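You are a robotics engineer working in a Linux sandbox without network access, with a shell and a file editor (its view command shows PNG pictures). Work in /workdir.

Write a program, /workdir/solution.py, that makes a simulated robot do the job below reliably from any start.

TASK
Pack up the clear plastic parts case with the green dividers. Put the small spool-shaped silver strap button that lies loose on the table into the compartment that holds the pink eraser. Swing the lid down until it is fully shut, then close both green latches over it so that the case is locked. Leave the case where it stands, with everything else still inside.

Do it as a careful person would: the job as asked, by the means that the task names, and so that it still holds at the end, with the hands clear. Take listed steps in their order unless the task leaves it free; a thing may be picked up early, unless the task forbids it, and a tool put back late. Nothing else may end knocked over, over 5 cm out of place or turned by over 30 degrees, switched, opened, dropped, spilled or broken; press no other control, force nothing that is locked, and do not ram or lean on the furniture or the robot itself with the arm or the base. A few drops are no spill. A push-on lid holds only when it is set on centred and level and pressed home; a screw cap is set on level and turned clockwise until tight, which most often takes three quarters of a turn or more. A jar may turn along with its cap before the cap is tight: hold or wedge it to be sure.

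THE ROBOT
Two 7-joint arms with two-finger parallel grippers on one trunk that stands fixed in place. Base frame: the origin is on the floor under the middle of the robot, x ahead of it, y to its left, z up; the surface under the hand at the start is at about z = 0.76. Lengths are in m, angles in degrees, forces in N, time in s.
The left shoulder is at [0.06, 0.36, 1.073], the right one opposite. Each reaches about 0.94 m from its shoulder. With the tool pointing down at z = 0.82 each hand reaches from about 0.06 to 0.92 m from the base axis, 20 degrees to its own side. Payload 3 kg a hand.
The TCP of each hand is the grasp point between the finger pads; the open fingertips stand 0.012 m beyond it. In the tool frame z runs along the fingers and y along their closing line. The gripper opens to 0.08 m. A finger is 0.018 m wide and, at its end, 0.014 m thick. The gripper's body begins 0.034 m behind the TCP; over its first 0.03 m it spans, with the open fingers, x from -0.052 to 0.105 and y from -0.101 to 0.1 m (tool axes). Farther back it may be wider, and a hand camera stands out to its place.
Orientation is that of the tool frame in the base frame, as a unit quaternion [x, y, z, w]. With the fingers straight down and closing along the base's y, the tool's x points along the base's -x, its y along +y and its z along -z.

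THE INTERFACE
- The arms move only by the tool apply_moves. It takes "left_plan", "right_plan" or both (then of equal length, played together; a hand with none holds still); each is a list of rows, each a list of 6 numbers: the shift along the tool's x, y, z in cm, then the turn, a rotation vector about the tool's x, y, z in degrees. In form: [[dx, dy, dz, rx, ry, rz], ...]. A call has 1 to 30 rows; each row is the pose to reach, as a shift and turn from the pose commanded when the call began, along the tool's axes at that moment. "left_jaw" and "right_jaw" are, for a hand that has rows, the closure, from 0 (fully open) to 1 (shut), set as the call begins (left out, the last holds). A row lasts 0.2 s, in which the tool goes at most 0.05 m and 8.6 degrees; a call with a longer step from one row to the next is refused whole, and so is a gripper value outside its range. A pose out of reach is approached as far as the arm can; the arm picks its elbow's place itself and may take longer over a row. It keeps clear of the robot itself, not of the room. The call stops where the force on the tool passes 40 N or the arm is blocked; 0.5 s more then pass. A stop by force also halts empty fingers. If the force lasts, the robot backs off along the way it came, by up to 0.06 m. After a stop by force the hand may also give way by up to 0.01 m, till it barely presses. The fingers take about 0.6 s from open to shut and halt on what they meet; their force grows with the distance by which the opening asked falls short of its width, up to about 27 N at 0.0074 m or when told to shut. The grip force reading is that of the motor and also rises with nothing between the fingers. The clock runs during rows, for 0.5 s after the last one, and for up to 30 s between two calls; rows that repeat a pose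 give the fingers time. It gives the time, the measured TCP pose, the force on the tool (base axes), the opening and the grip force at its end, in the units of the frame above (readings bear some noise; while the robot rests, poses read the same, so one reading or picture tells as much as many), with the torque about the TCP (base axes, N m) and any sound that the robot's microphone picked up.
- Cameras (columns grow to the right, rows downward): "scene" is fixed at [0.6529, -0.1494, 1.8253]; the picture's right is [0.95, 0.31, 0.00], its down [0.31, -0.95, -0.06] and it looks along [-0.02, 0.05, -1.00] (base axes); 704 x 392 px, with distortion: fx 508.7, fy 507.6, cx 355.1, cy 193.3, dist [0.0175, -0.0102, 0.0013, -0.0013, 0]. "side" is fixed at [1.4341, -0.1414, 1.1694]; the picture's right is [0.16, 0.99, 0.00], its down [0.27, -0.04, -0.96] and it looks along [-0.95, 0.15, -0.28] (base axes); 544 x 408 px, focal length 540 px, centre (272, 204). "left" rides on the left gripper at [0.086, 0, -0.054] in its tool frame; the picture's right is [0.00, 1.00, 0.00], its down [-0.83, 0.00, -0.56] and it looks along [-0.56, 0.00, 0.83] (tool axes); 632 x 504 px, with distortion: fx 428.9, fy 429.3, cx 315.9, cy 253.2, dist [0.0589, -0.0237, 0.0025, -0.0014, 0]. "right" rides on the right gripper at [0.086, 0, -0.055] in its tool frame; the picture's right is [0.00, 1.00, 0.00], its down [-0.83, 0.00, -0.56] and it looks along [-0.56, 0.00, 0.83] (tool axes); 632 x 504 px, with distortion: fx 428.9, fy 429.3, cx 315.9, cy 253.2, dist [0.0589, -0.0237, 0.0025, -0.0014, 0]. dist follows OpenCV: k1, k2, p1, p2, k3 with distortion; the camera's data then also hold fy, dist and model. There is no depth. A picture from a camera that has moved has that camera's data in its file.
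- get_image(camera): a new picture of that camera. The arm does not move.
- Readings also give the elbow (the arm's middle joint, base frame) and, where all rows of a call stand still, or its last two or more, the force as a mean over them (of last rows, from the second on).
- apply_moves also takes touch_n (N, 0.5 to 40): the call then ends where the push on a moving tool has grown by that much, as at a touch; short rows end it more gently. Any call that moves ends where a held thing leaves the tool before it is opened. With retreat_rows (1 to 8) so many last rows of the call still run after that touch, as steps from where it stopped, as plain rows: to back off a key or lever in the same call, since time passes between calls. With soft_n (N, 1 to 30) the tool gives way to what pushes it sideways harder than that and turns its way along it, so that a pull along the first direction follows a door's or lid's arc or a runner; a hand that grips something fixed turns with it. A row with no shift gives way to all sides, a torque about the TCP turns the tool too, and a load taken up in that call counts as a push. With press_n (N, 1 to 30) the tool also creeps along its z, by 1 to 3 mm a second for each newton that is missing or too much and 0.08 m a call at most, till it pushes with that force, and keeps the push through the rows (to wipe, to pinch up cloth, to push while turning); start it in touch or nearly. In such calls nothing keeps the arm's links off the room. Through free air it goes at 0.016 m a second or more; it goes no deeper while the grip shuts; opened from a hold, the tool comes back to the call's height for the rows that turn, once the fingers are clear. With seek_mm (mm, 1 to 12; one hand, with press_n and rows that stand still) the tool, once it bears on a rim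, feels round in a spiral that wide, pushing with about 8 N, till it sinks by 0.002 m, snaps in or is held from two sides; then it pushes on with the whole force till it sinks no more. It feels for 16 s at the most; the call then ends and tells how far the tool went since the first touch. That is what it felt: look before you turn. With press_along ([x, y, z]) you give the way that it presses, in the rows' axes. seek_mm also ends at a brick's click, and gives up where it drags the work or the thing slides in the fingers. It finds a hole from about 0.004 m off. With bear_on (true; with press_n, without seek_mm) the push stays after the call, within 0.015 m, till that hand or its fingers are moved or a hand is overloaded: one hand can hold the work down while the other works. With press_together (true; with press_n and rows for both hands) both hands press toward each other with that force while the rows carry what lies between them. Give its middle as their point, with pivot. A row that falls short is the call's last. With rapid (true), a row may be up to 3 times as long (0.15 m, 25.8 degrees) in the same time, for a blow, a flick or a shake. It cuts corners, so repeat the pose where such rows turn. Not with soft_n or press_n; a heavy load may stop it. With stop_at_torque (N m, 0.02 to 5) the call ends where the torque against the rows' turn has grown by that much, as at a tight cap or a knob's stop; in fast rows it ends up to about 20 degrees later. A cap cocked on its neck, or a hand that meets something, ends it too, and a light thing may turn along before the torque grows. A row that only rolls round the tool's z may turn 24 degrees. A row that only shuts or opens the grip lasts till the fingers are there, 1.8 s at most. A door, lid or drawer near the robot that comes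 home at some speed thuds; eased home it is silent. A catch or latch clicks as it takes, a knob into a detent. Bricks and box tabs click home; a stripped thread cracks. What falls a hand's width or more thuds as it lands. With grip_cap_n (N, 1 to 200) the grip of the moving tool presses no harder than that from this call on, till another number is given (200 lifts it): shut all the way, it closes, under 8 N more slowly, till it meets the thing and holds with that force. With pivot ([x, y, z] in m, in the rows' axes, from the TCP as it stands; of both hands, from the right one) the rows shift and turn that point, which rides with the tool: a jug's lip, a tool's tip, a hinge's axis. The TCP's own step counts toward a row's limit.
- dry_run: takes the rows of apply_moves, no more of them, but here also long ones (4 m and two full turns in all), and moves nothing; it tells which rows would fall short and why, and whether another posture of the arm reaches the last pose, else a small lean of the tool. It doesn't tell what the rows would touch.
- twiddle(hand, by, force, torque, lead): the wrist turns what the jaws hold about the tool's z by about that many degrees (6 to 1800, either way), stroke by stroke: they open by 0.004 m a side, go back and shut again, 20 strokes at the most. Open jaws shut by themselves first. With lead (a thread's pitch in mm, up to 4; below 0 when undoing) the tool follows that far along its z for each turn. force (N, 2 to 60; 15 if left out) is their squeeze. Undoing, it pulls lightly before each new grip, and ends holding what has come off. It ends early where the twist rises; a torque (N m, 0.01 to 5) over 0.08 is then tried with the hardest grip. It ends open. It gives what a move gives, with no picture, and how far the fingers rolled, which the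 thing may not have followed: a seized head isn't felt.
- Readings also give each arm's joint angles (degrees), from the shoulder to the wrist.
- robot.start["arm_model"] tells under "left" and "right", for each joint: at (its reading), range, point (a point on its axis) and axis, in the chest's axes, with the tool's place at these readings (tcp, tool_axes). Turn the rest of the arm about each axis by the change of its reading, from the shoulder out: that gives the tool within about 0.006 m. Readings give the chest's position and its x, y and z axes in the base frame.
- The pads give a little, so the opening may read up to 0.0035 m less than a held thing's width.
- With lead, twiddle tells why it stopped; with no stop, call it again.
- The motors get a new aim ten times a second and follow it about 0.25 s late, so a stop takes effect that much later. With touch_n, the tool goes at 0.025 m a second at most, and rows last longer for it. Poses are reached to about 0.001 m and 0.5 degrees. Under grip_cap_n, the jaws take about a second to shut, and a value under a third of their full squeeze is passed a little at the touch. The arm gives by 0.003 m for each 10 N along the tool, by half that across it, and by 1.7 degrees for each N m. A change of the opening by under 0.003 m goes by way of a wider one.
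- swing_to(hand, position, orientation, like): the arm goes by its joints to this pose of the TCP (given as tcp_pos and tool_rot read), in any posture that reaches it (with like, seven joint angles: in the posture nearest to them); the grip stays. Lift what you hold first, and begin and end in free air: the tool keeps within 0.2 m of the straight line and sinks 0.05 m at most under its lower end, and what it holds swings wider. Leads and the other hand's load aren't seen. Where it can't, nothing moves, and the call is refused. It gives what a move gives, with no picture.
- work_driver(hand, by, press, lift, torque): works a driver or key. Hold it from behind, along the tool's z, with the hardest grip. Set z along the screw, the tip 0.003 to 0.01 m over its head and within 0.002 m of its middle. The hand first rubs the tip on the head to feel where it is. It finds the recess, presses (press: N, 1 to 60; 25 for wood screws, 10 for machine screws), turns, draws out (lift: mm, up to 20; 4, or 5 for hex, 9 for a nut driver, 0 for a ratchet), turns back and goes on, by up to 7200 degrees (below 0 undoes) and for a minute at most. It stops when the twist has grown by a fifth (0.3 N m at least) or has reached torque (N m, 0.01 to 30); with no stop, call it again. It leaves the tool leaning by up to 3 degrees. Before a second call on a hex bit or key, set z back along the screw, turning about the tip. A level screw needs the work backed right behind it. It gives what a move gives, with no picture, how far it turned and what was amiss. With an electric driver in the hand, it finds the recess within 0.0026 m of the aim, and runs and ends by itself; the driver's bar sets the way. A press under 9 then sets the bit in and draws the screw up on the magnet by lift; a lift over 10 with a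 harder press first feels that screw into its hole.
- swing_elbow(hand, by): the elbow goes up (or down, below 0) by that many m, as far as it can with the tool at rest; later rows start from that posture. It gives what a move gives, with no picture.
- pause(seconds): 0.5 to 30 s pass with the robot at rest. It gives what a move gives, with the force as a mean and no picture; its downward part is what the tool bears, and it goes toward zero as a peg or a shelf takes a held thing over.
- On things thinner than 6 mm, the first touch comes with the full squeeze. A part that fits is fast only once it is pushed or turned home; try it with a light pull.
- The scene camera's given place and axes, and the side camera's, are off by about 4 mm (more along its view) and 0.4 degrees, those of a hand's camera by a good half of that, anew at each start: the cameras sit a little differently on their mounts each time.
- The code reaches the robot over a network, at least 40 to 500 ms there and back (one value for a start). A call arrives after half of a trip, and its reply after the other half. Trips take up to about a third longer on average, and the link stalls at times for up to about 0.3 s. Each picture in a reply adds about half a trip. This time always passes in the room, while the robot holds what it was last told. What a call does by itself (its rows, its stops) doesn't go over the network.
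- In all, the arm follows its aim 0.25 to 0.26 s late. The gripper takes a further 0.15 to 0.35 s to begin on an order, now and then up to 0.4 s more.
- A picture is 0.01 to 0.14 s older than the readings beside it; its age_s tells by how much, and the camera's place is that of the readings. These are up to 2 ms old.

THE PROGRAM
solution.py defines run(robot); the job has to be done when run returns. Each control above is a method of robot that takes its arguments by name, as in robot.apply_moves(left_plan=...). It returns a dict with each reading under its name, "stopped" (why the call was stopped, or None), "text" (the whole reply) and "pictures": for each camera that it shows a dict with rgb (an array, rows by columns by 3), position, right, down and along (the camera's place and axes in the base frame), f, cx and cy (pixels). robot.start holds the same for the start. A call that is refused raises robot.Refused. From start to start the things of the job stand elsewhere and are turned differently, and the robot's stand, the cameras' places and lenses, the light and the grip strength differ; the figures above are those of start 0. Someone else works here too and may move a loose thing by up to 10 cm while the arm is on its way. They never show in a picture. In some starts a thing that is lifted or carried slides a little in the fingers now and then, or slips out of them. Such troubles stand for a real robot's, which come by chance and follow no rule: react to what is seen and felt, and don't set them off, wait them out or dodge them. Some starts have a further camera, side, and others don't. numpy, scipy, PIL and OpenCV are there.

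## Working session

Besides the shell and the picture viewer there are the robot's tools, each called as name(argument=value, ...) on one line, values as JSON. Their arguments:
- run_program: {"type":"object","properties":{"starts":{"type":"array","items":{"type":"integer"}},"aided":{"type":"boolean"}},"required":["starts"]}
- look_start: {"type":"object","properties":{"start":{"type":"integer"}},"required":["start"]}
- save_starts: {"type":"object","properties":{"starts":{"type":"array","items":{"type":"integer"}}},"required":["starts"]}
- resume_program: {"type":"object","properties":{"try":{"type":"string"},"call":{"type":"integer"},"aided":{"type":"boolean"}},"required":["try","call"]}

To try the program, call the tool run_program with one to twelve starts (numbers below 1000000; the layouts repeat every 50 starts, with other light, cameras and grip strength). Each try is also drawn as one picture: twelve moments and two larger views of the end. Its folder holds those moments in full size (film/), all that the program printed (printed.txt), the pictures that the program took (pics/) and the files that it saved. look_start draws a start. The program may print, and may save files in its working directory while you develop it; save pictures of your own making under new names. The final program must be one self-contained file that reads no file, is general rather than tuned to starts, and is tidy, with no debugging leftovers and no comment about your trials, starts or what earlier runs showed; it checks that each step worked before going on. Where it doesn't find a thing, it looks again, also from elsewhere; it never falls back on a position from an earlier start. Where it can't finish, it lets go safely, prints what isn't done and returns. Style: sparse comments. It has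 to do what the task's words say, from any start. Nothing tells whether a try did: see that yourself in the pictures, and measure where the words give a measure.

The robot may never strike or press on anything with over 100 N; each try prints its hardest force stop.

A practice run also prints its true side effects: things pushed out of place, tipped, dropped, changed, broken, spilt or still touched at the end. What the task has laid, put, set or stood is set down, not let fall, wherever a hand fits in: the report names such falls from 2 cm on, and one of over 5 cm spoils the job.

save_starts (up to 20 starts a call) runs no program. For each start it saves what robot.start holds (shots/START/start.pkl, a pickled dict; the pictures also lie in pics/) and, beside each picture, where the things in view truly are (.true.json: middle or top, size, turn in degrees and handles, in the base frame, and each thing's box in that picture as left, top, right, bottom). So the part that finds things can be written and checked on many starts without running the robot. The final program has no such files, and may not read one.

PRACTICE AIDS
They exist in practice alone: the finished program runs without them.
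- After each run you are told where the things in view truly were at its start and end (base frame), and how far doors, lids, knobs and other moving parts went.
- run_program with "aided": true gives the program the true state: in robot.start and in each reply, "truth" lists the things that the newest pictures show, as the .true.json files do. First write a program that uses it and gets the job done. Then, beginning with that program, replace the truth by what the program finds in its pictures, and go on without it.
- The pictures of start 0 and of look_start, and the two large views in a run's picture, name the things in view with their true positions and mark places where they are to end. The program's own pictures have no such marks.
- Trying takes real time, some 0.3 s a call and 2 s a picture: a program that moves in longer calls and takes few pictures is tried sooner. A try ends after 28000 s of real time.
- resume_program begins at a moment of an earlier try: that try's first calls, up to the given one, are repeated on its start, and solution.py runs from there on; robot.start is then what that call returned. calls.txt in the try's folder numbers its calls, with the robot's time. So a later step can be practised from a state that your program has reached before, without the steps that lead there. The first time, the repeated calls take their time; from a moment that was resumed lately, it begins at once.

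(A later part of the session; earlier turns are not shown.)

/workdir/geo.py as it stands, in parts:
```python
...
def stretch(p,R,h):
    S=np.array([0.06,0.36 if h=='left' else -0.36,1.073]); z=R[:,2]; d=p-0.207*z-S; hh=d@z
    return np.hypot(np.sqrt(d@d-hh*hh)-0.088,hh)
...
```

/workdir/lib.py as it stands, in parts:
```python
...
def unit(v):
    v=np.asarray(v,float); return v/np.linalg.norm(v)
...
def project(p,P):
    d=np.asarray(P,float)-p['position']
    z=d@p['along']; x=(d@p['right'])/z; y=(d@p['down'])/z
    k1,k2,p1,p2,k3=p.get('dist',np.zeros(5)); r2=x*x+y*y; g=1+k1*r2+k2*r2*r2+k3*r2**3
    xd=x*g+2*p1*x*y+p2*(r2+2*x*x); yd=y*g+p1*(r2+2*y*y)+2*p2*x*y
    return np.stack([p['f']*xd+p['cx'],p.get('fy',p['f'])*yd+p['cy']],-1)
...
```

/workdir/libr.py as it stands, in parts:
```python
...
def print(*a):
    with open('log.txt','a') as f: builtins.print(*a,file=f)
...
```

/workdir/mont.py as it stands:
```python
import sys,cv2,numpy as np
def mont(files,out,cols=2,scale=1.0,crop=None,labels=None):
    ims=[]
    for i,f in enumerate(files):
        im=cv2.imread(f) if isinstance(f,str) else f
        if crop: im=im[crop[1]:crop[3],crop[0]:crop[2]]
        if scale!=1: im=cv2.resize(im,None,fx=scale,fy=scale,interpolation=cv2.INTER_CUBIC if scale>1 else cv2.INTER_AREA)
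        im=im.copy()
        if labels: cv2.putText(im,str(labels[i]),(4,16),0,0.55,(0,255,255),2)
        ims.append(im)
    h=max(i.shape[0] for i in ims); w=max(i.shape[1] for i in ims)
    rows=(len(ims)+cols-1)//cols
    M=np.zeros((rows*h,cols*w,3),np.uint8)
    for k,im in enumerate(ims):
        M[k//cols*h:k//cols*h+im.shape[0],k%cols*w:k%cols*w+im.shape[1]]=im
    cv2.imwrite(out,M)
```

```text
truly, at the start (base frame, m): strap button middle [0.508, 0.276, 0.767], turned -119.0 degrees; parts case middle [0.66, -0.216, 0.777], turned 176.0 degrees; parts case lid middle [0.655, -0.299, 0.857], turned to 100.0 degrees (shut 0.0, open 115.0); green latch middle [0.744, -0.131, 0.776], turned to 80.0 degrees (shut 0.0, open 80.0); green latch middle [0.581, -0.121, 0.776], turned to 80.0 degrees (shut 0.0, open 80.0); tuner power key middle [0.429, -0.349, 0.843], slid to -0.0 (shut 0.0, open 0.002); clip-on tuner middle [0.432, -0.365, 0.825], turned 176.0 degrees; high e string tuning key middle [0.545, -0.321, 0.828], turned to -0.0 degrees (shut 0.0, open 360.0); b string tuning key middle [0.509, -0.318, 0.82], turned to -0.0 degrees (shut 0.0, open 360.0); spray cap middle [0.526, -0.05, 0.876], turned -180.0 degrees; spray button middle [0.526, -0.05, 0.877], slid to -0.0 (shut 0.0, open 0.004); low e string tuning key middle [0.538, -0.431, 0.828], turned to 0.0 degrees (shut 0.0, open 360.0); g string tuning key middle [0.472, -0.316, 0.811], turned to -0.0 degrees (shut 0.0, open 360.0); a string tuning key middle [0.501, -0.429, 0.82], turned to 0.0 degrees (shut 0.0, open 360.0); d string tuning key middle [0.464, -0.426, 0.811], turned to 0.0 degrees (shut 0.0, open 360.0); spare neck tuning key middle [0.519, 0.341, 0.843], turned to 0.0 degrees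 (shut 0.0, open 360.0)
truly, at the end (base frame, m): strap button middle [0.508, 0.276, 0.767], turned -119.0 degrees; parts case middle [0.66, -0.216, 0.777], turned 176.0 degrees; parts case lid middle [0.655, -0.299, 0.857], turned to 100.0 degrees (shut 0.0, open 115.0); green latch middle [0.744, -0.131, 0.776], turned to 80.0 degrees (shut 0.0, open 80.0); green latch middle [0.581, -0.121, 0.776], turned to 80.0 degrees (shut 0.0, open 80.0); spare neck tuning key middle [0.484, 0.328, 0.837], turned to 0.0 degrees (shut 0.0, open 360.0); spare neck tuning key middle [0.519, 0.341, 0.843], turned to 0.0 degrees (shut 0.0, open 360.0); spare neck tuning key middle [0.449, 0.315, 0.831], turned to 0.0 degrees (shut 0.0, open 360.0); spare neck tuning key middle [0.448, 0.429, 0.837], turned to -0.0 degrees (shut 0.0, open 360.0); spare neck tuning key middle [0.412, 0.416, 0.831], turned to -0.0 degrees (shut 0.0, open 360.0); bridge pin middle [0.61, 0.209, 0.765], turned -144.0 degrees; bridge pin middle [0.624, 0.2, 0.765], turned -130.0 degrees; sheet of plastic film middle [0.632, 0.202, 0.76], its own corners [[0.635, 0.262, 0.76], [0.572, 0.205, 0.761], [0.629, 0.142, 0.76], [0.692, 0.198, 0.761]], 100% lying open; bridge pin middle [0.631, 0.183, 0.765], turned -124.0 degrees; tuner power key middle [0.429, -0.349, 0.843], slid to -0.0 (shut 0.0, open 0.002); fretted guitar neck middle [0.661, 0.487, 0.822], turned -152.0 degrees
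truly, parts that move: parts case lid turns from 0 (shut) to 115 (open) degrees: 100 at the start, 100 to 100 on the way, 100 at the end; green latch turns from 0 (shut) to 80 (open) degrees: 80 at the start, 80 to 80 on the way, 80 at the end; green latch turns from 0 (shut) to 80 (open) degrees: 80 at the start, 80 to 80 on the way, 80 at the end; tuner power key slides from 0 (shut) to 2 (open) mm: -0 at the start, -0 to -0 on the way, -0 at the end; high e string tuning key turns from 0 (shut) to 360 (open) degrees: -0 at the start, -0 to -0 on the way, -0 at the end; b string tuning key turns from 0 (shut) to 360 (open) degrees: -0 at the start, -0 to -0 on the way, -0 at the end; spray button slides from 0 (shut) to 4 (open) mm: -0 at the start, -0 to -0 on the way, -0 at the end; low e string tuning key turns from 0 (shut) to 360 (open) degrees: 0 at the start, 0 to 0 on the way, 0 at the end

start 42: the program ran to its end; ended at 18 s after 20 calls; force stops 0; side effects: none; picture: runs/009_start42/film.png
truly, at the start (base frame, m): strap button middle [0.826, 0.172, 0.767], turned 8.0 degrees; parts case middle [0.61, -0.266, 0.777], turned 176.0 degrees; parts case lid middle [0.605, -0.349, 0.857], turned to 100.0 degrees (shut 0.0, open 115.0); green latch middle [0.694, -0.181, 0.776], turned to 80.0 degrees (shut 0.0, open 80.0); green latch middle [0.531, -0.171, 0.776], turned to 80.0 degrees (shut 0.0, open 80.0); tuner power key middle [0.379, -0.399, 0.843], slid to -0.0 (shut 0.0, open 0.002); high e string tuning key middle [0.495, -0.371, 0.828], turned to -0.0 degrees (shut 0.0, open 360.0); b string tuning key middle [0.458, -0.369, 0.82], turned to -0.0 degrees (shut 0.0, open 360.0); clip-on tuner middle [0.382,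 -0.415, 0.825], turned 176.0 degrees; g string tuning key middle [0.421, -0.366, 0.811], turned to -0.0 degrees (shut 0.0, open 360.0); spray cap middle [0.476, -0.101, 0.876], turned 180.0 degrees; spray button middle [0.476, -0.101, 0.877], slid to -0.0 (shut 0.0, open 0.004); low e string tuning key middle [0.488, -0.482, 0.828], turned to 0.0 degrees (shut 0.0, open 360.0); a string tuning key middle [0.451, -0.479, 0.82], turned to 0.0 degrees (shut 0.0, open 360.0); spare neck tuning key middle [0.433, 0.391, 0.843], turned to -0.0 degrees (shut 0.0, open 360.0); d string tuning key middle [0.414, -0.477, 0.811], turned to 0.0 degrees (shut 0.0, open 360.0)
truly, at the end (base frame, m): strap button middle [0.826, 0.172, 0.767], turned 8.0 degrees; parts case middle [0.61, -0.266, 0.777], turned 176.0 degrees; parts case lid middle [0.605, -0.349, 0.857], turned to 100.0 degrees (shut 0.0, open 115.0); green latch middle [0.694, -0.181, 0.776], turned to 80.0 degrees (shut 0.0, open 80.0); green latch middle [0.531, -0.171, 0.776], turned to 80.0 degrees (shut 0.0, open 80.0); bent guitar side middle [0.79, 0.339, 0.82], turned -176.0 degrees; truss rod middle [0.813, 0.454, 0.899], turned -127.0 degrees; tuner power key middle [0.379, -0.399, 0.843], slid to -0.0 (shut 0.0, open 0.002); clip-on tuner middle [0.382, -0.415, 0.825], turned 176.0 degrees; pebble middle [0.706, 0.045, 0.766], turned -172.0 degrees; fretted guitar neck middle [0.611, 0.437, 0.822], turned -152.0 degrees; pebble middle [0.905, 0.046, 0.765], turned 178.0 degrees; high e string tuning key middle [0.495, -0.371, 0.828], turned to -0.0 degrees (shut 0.0, open 360.0); b string tuning key middle [0.458, -0.369, 0.82], turned to -0.0 degrees (shut 0.0, open 360.0); low e string tuning key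 middle [0.488, -0.482, 0.828], turned to 0.0 degrees (shut 0.0, open 360.0); a string tuning key middle [0.451, -0.479, 0.82], turned to 0.0 degrees (shut 0.0, open 360.0)
truly, parts that move: parts case lid turns from 0 (shut) to 115 (open) degrees: 100 at the start, 100 to 100 on the way, 100 at the end; green latch turns from 0 (shut) to 80 (open) degrees: 80 at the start, 80 to 80 on the way, 80 at the end; green latch turns from 0 (shut) to 80 (open) degrees: 80 at the start, 80 to 80 on the way, 80 at the end; tuner power key slides from 0 (shut) to 2 (open) mm: -0 at the start, -0 to -0 on the way, -0 at the end; high e string tuning key turns from 0 (shut) to 360 (open) degrees: -0 at the start, -0 to -0 on the way, -0 at the end; b string tuning key turns from 0 (shut) to 360 (open) degrees: -0 at the start, -0 to -0 on the way, -0 at the end; g string tuning key turns from 0 (shut) to 360 (open) degrees: -0 at the start, -0 to -0 on the way, -0 at the end; spray button slides from 0 (shut) to 4 (open) mm: -0 at the start, -0 to -0 on the way, -0 at the end

start 48: the program ran to its end; ended at 25 s after 20 calls; force stops 0; side effects: none; picture: runs/009_start48/film.png
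truly, at the start (base frame, m): strap button middle [0.889, 0.204, 0.768], turned -13.0 degrees; parts case middle [0.66, -0.216, 0.777], turned 176.0 degrees; parts case lid middle [0.655, -0.299, 0.857], turned to 100.0 degrees (shut 0.0, open 115.0); green latch middle [0.744, -0.131, 0.776], turned to 80.0 degrees (shut 0.0, open 80.0); green latch middle [0.581, -0.121, 0.776], turned to 80.0 degrees (shut 0.0, open 80.0); tuner power key middle [0.429, -0.349, 0.843], slid to -0.0 (shut 0.0, open 0.002); clip-on tuner middle [0.432, -0.365, 0.825], turned 176.0 degrees; b string tuning key middle [0.508, -0.319, 0.82], turned to -0.0 degrees (shut 0.0, open 360.0); g string tuning key middle [0.471, -0.316, 0.811], turned to -0.0 degrees (shut 0.0, open 360.0); high e string tuning key middle [0.545, -0.321, 0.828], turned to -0.0 degrees (shut 0.0, open 360.0); spray cap middle [0.526, -0.051, 0.876], turned 180.0 degrees; spare neck tuning key middle [0.519, 0.341, 0.843], turned to 0.0 degrees (shut 0.0, open 360.0); a string tuning key middle [0.501, -0.429, 0.82], turned to 0.0 degrees (shut 0.0, open 360.0); spray button middle [0.526, -0.051, 0.877], slid to -0.0 (shut 0.0, open 0.004); d string tuning key middle [0.464, -0.427, 0.811], turned to 0.0 degrees (shut 0.0, open 360.0); low e string tuning key middle [0.538, -0.432, 0.828], turned to 0.0 degrees (shut 0.0, open 360.0)
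truly, at the end (base frame, m): strap button middle [0.889, 0.204, 0.768], turned -13.0 degrees; parts case middle [0.66, -0.216, 0.777], turned 176.0 degrees; parts case lid middle [0.655, -0.299, 0.857], turned to 100.0 degrees (shut 0.0, open 115.0); green latch middle [0.744, -0.131, 0.776], turned to 80.0 degrees (shut 0.0, open 80.0); green latch middle [0.581, -0.121, 0.776], turned to 80.0 degrees (shut 0.0, open 80.0); bent guitar side middle [0.84, 0.389, 0.82], turned -176.0 degrees; tuner power key middle [0.429, -0.349, 0.843], slid to -0.0 (shut 0.0, open 0.002); truss rod middle [0.863, 0.504, 0.899], turned -127.0 degrees; clip-on tuner middle [0.432, -0.365, 0.825], turned 176.0 degrees; pebble middle [0.756, 0.095, 0.766], turned -172.0 degrees; fretted guitar neck middle [0.661, 0.487, 0.822], turned -152.0 degrees; sheet of plastic film middle [0.632, 0.201, 0.76], its own corners [[0.636, 0.261, 0.76], [0.572, 0.205, 0.761], [0.629, 0.141, 0.76], [0.692, 0.198, 0.761]], 100% lying open; bridge pin middle [0.624, 0.199, 0.765], turned -130.0 degrees; bridge pin middle [0.631, 0.183, 0.765], turned -124.0 degrees; bridge pin middle [0.61, 0.208, 0.765], turned -144.0 degrees; a string tuning key middle [0.501, -0.429, 0.82], turned to 0.0 degrees (shut 0.0, open 360.0)
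truly, parts that move: parts case lid turns from 0 (shut) to 115 (open) degrees: 100 at the start, 100 to 100 on the way, 100 at the end; green latch turns from 0 (shut) to 80 (open) degrees: 80 at the start, 80 to 80 on the way, 80 at the end; green latch turns from 0 (shut) to 80 (open) degrees: 80 at the start, 80 to 80 on the way, 80 at the end; tuner power key slides from 0 (shut) to 2 (open) mm: -0 at the start, -0 to -0 on the way, -0 at the end; b string tuning key turns from 0 (shut) to 360 (open) degrees: -0 at the start, -0 to -0 on the way, -0 at the end; g string tuning key turns from 0 (shut) to 360 (open) degrees: -0 at the start, -0 to -0 on the way, -0 at the end; high e string tuning key turns from 0 (shut) to 360 (open) degrees: -0 at the start, -0 to -0 on the way, -0 at the end; spare neck tuning key turns from 0 (shut) to 360 (open) degrees: 0 at the start, 0 to 0 on the way, 0 at the end
```

```bash
cd /workdir
cat > st.py <<'E'
from lib import *
from mont import mont
import sys
def undist(p):
    K=np.array([[p['f'],0,p['cx']],[0,p['fy'],p['cy']],[0,0,1]])
    return cv2.undistort(p['rgb'],K,np.array(p['dist']))
def stereo(a,b):
    if (b['position']-a['position'])@a['right']<0: a,b=b,a
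    base=b['position']-a['position']; B=np.linalg.norm(base); ex=base/B
    ez=unit(a['along']-ex*(a['along']@ex)); ey=np.cross(ez,ex)
    H,Wd=a['rgb'].shape[:2]; f=a['f']; pad=160
    uu,vv=np.meshgrid(np.arange(-pad,Wd)-a['cx'],np.arange(H)-a['cy'])
    rays=uu[...,None]/f*ex+vv[...,None]/f*ey+ez
    ims=[]
    for p in (a,b):
        m=project(p,p['position']+rays).astype(np.float32)
        ims.append(cv2.remap(p['rgb'],m[...,0],m[...,1],cv2.INTER_LINEAR))
    sg=cv2.StereoSGBM_create(32,128,5,P1=8*75,P2=48*75,disp12MaxDiff=1,uniquenessRatio=12,speckleWindowSize=150,speckleRange=1,mode=cv2.STEREO_SGBM_MODE_HH)
    d=sg.compute(*ims)/16.
    ok=d>32; ok[365:]=False; ok&=uu+a['cx']>d+3
    P=a['position']+rays*(f*B/np.maximum(d,1))[...,None]
    return P[:,pad:],ok[:,pad:],ims[0][:,pad:]
if __name__=='__main__':
    ims=[]
    for s in (12,48):
        L=lambda n:pickle.load(open(f'runs/009_start{s}/{n}.pkl','rb'))
        r=[stereo(L(f's{k}'),L(f's{k+1}')) for k in (0,2,4)]
        ims+=[im[:370,:,::-1] for P,ok,im in r]
        for P,ok,im in r:
            h=cv2.applyColorMap(np.clip((P[...,2]-0.75)/0.14*255,0,255).astype(np.uint8),cv2.COLORMAP_TURBO); h[~ok]=0; ims.append(h[:370]); print(np.median(P[ok][:,2]))
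    mont(ims,'v/a.png',3,0.9)
E
time python st.py
```

```text
0.7502087561646043
0.7554800497349857
0.7523409862983286
0.7586551519772561
0.7604199790386061
0.7594561612659276
real	0m2.085s
user	0m1.735s
sys	0m0.513s
```

View /workdir/v/a.png

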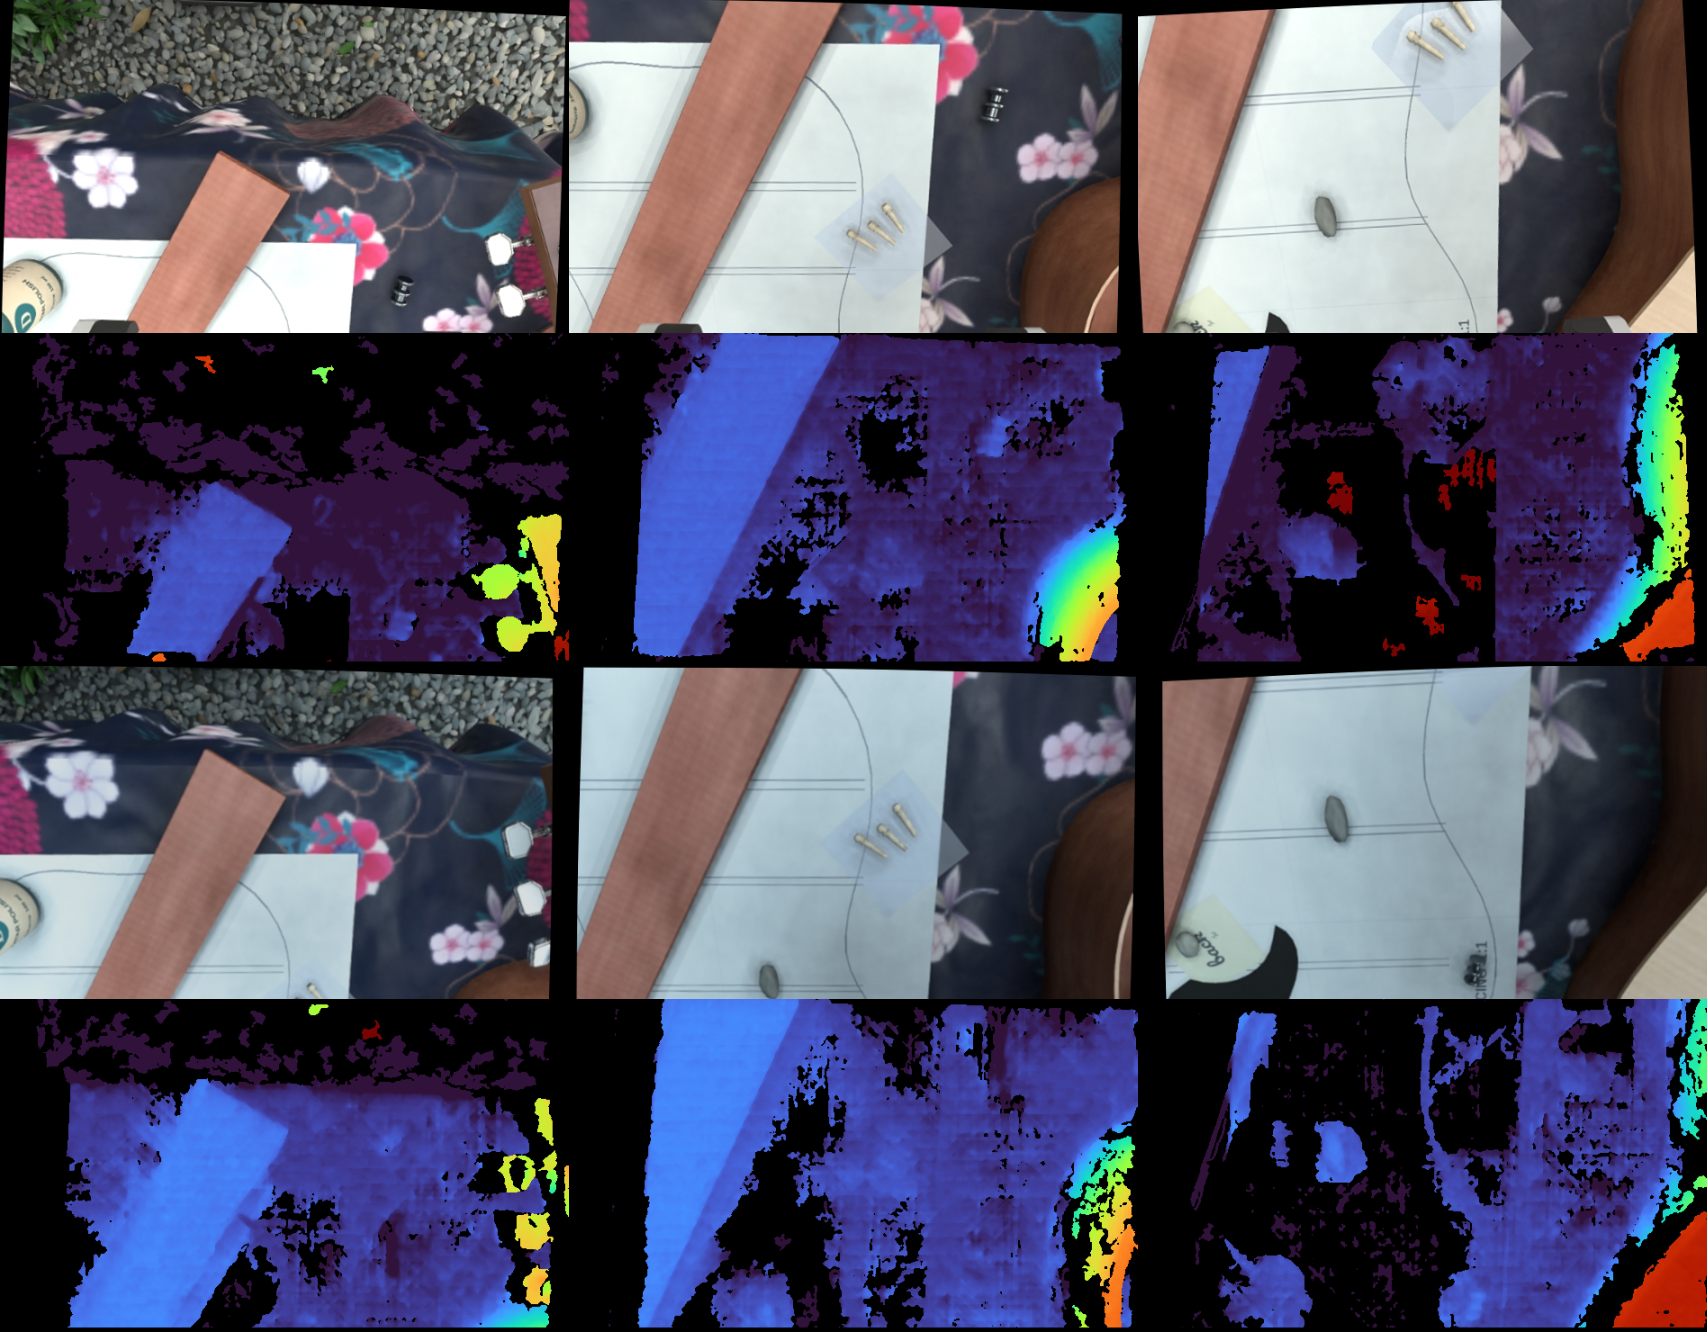

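```bash
cd /workdir && ls && cat lib.py && cat geo.py && cat exp_latch.py
```

```text
exp.py
exp_latch.py
g1.py
g2.py
geo.py
lib.py
libr.py
m1.py
m2.py
mont.py
pics
runs
shots
solution.py
st.py
start0
summ.py
summ2.py
v
import numpy as np, cv2, json, pickle
from scipy.spatial.transform import Rotation as Rot
np.set_printoptions(precision=4,suppress=True,linewidth=160)
def unit(v):
    v=np.asarray(v,float); return v/np.linalg.norm(v)
def frame(z,x):
    z=unit(z); x=np.asarray(x,float); x=unit(x-z*(x@z)); return np.column_stack([x,np.cross(z,x),z])
def rot(axis,deg): return Rot.from_rotvec(unit(axis)*np.radians(deg)).as_matrix()
CAMP=np.array([0.086,0,-0.054]); CAMZ=np.array([-0.56,0,0.83])
def campose(pos,target,xdir):
    a=unit(np.array(target)-pos); C=frame(a,xdir)
    T=frame(CAMZ,[1,0,0]); R=C@T.T
    return np.array(pos)-R@CAMP,R
class Bot:
    def __init__(s,robot):
        s.r=robot; s.last=robot.start; s.n=0; s.cmd={}
    def pose(s,h):
        return np.array(s.last[h+'_tcp_pos']),Rot.from_quat(s.last[h+'_tool_rot']).as_matrix()
    def rows(s,h,wps,step=0.045,turn=8.0):
        p0,R0=s.cmd.get(h) or s.pose(h); p,R=p0,R0; out=[]
        for q,Q in wps:
            q=np.array(q,float); rv=Rot.from_matrix(R.T@Q).as_rotvec()
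            n=max(1,int(np.ceil(max(np.linalg.norm(q-p)/step,np.degrees(np.linalg.norm(rv))/turn))))
            for i in range(1,n+1):
                pi=p+(q-p)*i/n; Ri=R@Rot.from_rotvec(rv*i/n).as_matrix()
                out.append([*(R0.T@(pi-p0)*100),*Rot.from_matrix(R0.T@Ri).as_rotvec(degrees=True)])
            p,R=q,Q
        return [[float(x) for x in r] for r in out]
    def go(s,h,wps,jaw=None,step=0.045,turn=8.0,settle=1,**kw):
        rows=s.rows(h,wps,step,turn); rows+=rows[-1:]*settle
        if jaw is not None: kw[h+'_jaw']=jaw
        if len(rows)>30:
            p0,R0=s.cmd.get(h) or s.pose(h)
            ab=[(p0+R0@np.array(r[:3])/100,R0@Rot.from_rotvec(r[3:],degrees=True).as_matrix()) for r in rows]
            s.last=s.r.apply_moves(**{h+'_plan':rows[:30]},**kw)
            if s.last['stopped']: print('STOP',s.last['stopped']); s.cmd[h]=None; return s.last
            kw.pop(h+'_jaw',None); s.cmd[h]=ab[29]
            return s.go(h,ab[30:],None,0.049,8.5,0,**kw)
        s.last=s.r.apply_moves(**{h+'_plan':rows},**kw)
        p,R=s.pose(h); s.cmd[h]=None if s.last['stopped'] else (np.array(wps[-1][0],float),wps[-1][1])
        tr=[(t.get('now') if 'now' in t else (*t['centre'][:2],t['yaw'])) for t in s.last.get('truth',[]) if t['name'] in ('parts case','parts case lid','green latch')]
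        print(f"{h[0]} t={s.last['clock']} err={np.round((p-wps[-1][0])*1000,1)} {np.degrees(Rot.from_matrix(R.T@wps[-1][1]).magnitude()):.1f}d F={s.last[h+'_ft_force']} op={s.last[h+'_opening']} g={s.last[h+'_grip_force']}",(s.last['stopped'] or '')[:70],*[l for l in s.last['text'].split('\n') if not l.startswith(('left_','right_','chest','clock','left joints','right joints','stop'))],tr)
        return s.last
    def pic(s,cam,name=None):
        r=s.r.get_image(camera=cam); p=r['pictures'][cam]
        if 'truth' in r: s.truth=r['truth']
        if name: pickle.dump(p,open(name+'.pkl','wb'))
        return p
def thing(truth,name): return [t for t in truth if t['name']==name]
def project(p,P):
    d=np.asarray(P,float)-p['position']
    z=d@p['along']; x=(d@p['right'])/z; y=(d@p['down'])/z
    k1,k2,p1,p2,k3=p.get('dist',np.zeros(5)); r2=x*x+y*y; g=1+k1*r2+k2*r2*r2+k3*r2**3
    xd=x*g+2*p1*x*y+p2*(r2+2*x*x); yd=y*g+p1*(r2+2*y*y)+2*p2*x*y
    return np.stack([p['f']*xd+p['cx'],p.get('fy',p['f'])*yd+p['cy']],-1)
def ray(p,uv):
    K=np.array([[p['f'],0,p['cx']],[0,p.get('fy',p['f']),p['cy']],[0,0,1]])
    n=cv2.undistortPoints(np.asarray(uv,float).reshape(-1,1,2),K,np.array(p.get('dist',np.zeros(5)),float)).reshape(-1,2)
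    return n[:,:1]*p['right']+n[:,1:]*p['down']+p['along']
def onplane(p,uv,z):
    d=ray(p,uv); return p['position']+d*((z-p['position'][2])/d[:,2:])
def triang(obs):
    A=np.zeros((3,3));b=np.zeros(3)
    for p,uv in obs:
        d=unit(ray(p,[uv])[0]); M=np.eye(3)-np.outer(d,d); A+=M; b+=M@p['position']
    return np.linalg.solve(A,b)
from lib import *
def boxpts(bx,s=0.006):
    g=[np.linspace(a,b,max(2,int(abs(b-a)/s)+1)) for a,b in bx]
    P=np.stack(np.meshgrid(*g,indexing='ij'),-1).reshape(-1,3)
    on=np.zeros(len(P),bool)
    for i in range(3): on|=np.isclose(P[:,i],bx[i][0])|np.isclose(P[:,i],bx[i][1])
    return P[on]
BODY=np.vstack([boxpts(b,0.008) for b in [((-0.022,0.022),(-0.101,0.101),(-0.075,-0.035)),((-0.032,0.032),(-0.103,0.103),(-0.105,-0.075)),((-0.052,-0.025),(-0.019,0.019),(-0.082,-0.042)),((0.064,0.105),(-0.018,0.018),(-0.085,-0.046)),((-0.045,0.045),(-0.045,0.045),(-0.26,-0.105))]])
def fingers(op,tips=True):
    out=[]
    for s in (1,-1):
        if tips: out.append(boxpts(((-0.009,0.009),(s*op/2,s*(op/2+0.014)),(-0.008,0.012)),0.005))
        out.append(boxpts(((-0.0105,0.0105),(s*(op/2+0.008),s*(op/2+0.020)),(-0.02,-0.014)),0.005))
        out.append(boxpts(((-0.0105,0.0105),(s*(op/2+0.010),s*(op/2+0.026)),(-0.035,-0.025)),0.005))
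    return np.vstack(out)
def sbox(P,c,h,R=np.eye(3)):
    d=np.abs((P-c)@R)-h
    return np.linalg.norm(np.maximum(d,0),axis=1)+np.minimum(d.max(1),0)
def scyl(P,c,r,top):
    d=np.stack([np.linalg.norm(P[:,:2]-c,axis=1)-r,P[:,2]-top],1)
    return np.linalg.norm(np.maximum(d,0),axis=1)+np.minimum(d.max(1),0)
Rc=rot([0,0,1],-3.6)
def toc(x,y,z): return Rc.T@np.array([x-0.66,y+0.216,z-0.76])
def obst(P,lid_open=True,latches=(0,1)):
    o={}
    o['bottle']=np.minimum(scyl(P,[-0.144,0.156],0.026,0.092),scyl(P,[-0.144,0.156],0.014,0.128))
    o['plank']=sbox(P,toc(0.783,-0.059,0.769),[0.42,0.0325,0.008],rot([0,0,1],154.6))
    o['neck']=sbox(P,np.array([0,-0.17,0.05]),[0.3,0.035,0.06])
    o['keys']=sbox(P,np.array([-0.15,-0.14,0.04]),[0.06,0.04,0.04])
    for i in latches: o[f'latch{i}']=sbox(P,np.array([(-0.085,0.079)[i],0.085,0.014]),[0.017,0.019,0.014])
    if lid_open:
        o['walls']=np.min([sbox(P,np.array([s*0.113,0,0.017]),[0.002,0.064,0.017]) for s in (1,-1)]+[sbox(P,np.array([0,s*0.0625,0.017]),[0.1145,0.002,0.017]) for s in (1,-1)]+[sbox(P,np.array([u,0,0.015]),[0.0015,0.06,0.015]) for u in (-0.0185,0.0625)],0)
        o['eraser']=sbox(P,toc(0.605,-0.176,0.77),[0.026,0.011,0.006],rot([0,0,1],171.6))
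        o['nut']=sbox(P,toc(0.59,-0.242,0.767),[0.022,0.0045,0.003],rot([0,0,1],191.6))
        Rl=rot([1,0,0],100); o['lid']=sbox(P,np.array([0,-0.065,0.034])+Rl@[0,0.067,0.005],[0.1145,0.067,0.005],Rl)
    else: o['case']=sbox(P,np.array([0,0,0.022]),[0.1145,0.066,0.022])
    return {k:v.min() for k,v in o.items()}
def stretch(p,R,h):
    S=np.array([0.06,0.36 if h=='left' else -0.36,1.073]); z=R[:,2]; d=p-0.207*z-S; hh=d@z
    return np.hypot(np.sqrt(d@d-hh*hh)-0.088,hh)
def orient(yaw,lean,az):
    R=frame([0,0,-1],[np.cos(np.radians(yaw)),np.sin(np.radians(yaw)),0])
    return rot([-np.sin(np.radians(az)),np.cos(np.radians(az)),0],lean)@R if lean else R
STANDS=[(0.66,-0.216),(0.71,-0.216),(0.66,-0.266),(0.71,-0.266),(0.61,-0.266)]
def run(robot):
    b=Bot(robot)
    c=np.array(thing(robot.start['truth'],'parts case')[0]['centre'])*[1,1,0]+[0,0,0.76]; Rc=rot([0,0,1],-3.6)
    W=lambda u,v,w:c+Rc@np.array([u,v,w])
    D=np.array([0,0,-1.]); U,V=Rc[:,0],Rc[:,1]
    b.pic('scene')
    R=frame(D,-U)
    def arc(a,r=0.108,n=0.009):
        a=np.radians(a); return W(0.0,-0.065+r*np.cos(a)-n*np.sin(a)-0.014,0.034+r*np.sin(a)+n*np.cos(a)+0.012),R
    p,_=arc(112)
    b.go('right',[(p+[0,0,0.09],R),(p+[0,0,0.02],R),(p,R)],jaw=1)
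    b.go('right',[arc(a) for a in range(106,3,-6)])
    p,_=b.pose('right')
    b.go('right',[(p-[0,0,0.012],R)],step=0.002,touch_n=6)
    p,_=b.pose('right'); top=p[2]-0.012-0.76; print('top',top)
    b.go('right',[(p+[0,0,0.05],R)],jaw=0)
    for ul in (0.079,-0.078):
        A=np.array([0.0325,top])
        def pinch(a,d=0.004,extra=0,press=0.007):
            t=np.radians(a); K=np.array([0.067+0.037*np.sin(t)+0.0015*np.cos(t),0.010+0.037*np.cos(t)-0.0015*np.sin(t)])
            e=K-A; L=np.linalg.norm(e); th=np.arctan2(-e[1],e[0])+np.arcsin(d/L); op=np.sqrt(L*L-d*d)-extra
            R=rot(U,-np.degrees(th))@frame(D,-U)
            return W(ul,*A)+R@[0,op/2,-0.012]-[0,0,press],R,op
        p,R,op=pinch(80,press=0); print('op',op)
        q=p-R[:,2]*0.004
        b.go('right',[(q+V*0.006+[0,0,0.05],R),(q+V*0.006+[0,0,0.01],R),(q+V*0.006,R)],jaw=1-op/0.08)
        b.go('right',[(q,R)],step=0.002)
        p,R,op=pinch(80); b.go('right',[(p,R)],step=0.002)
        b.pic('side')
        for a in (70,61,53,45,37,29,21,14,7,0):
            p,R,op=pinch(a,d=np.interp(a,[0,45,60],[0.009,0.007,0.004])); b.go('right',[(p,R)],jaw=1-op/0.08)
            if a in (45,): b.pic('side')
        for e in (0.0035,0.007):
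            p,R,op=pinch(0,d=0.009,extra=e); b.go('right',[(p,R)],jaw=1-op/0.08)
        b.pic('side')
        b.go('right',[(p+[0,0,0.009],R)]); b.go('right',[(p+[0,0,0.009],R)],jaw=1-(op+0.02)/0.08)
        b.go('right',[(p+[0,0,0.06],R)])
    b.go('right',[campose(c+[-0.08,0.03,0.26],c+[0,0.03,0],[-1,0,0])]); b.pic('right','z'); b.pic('scene')
```

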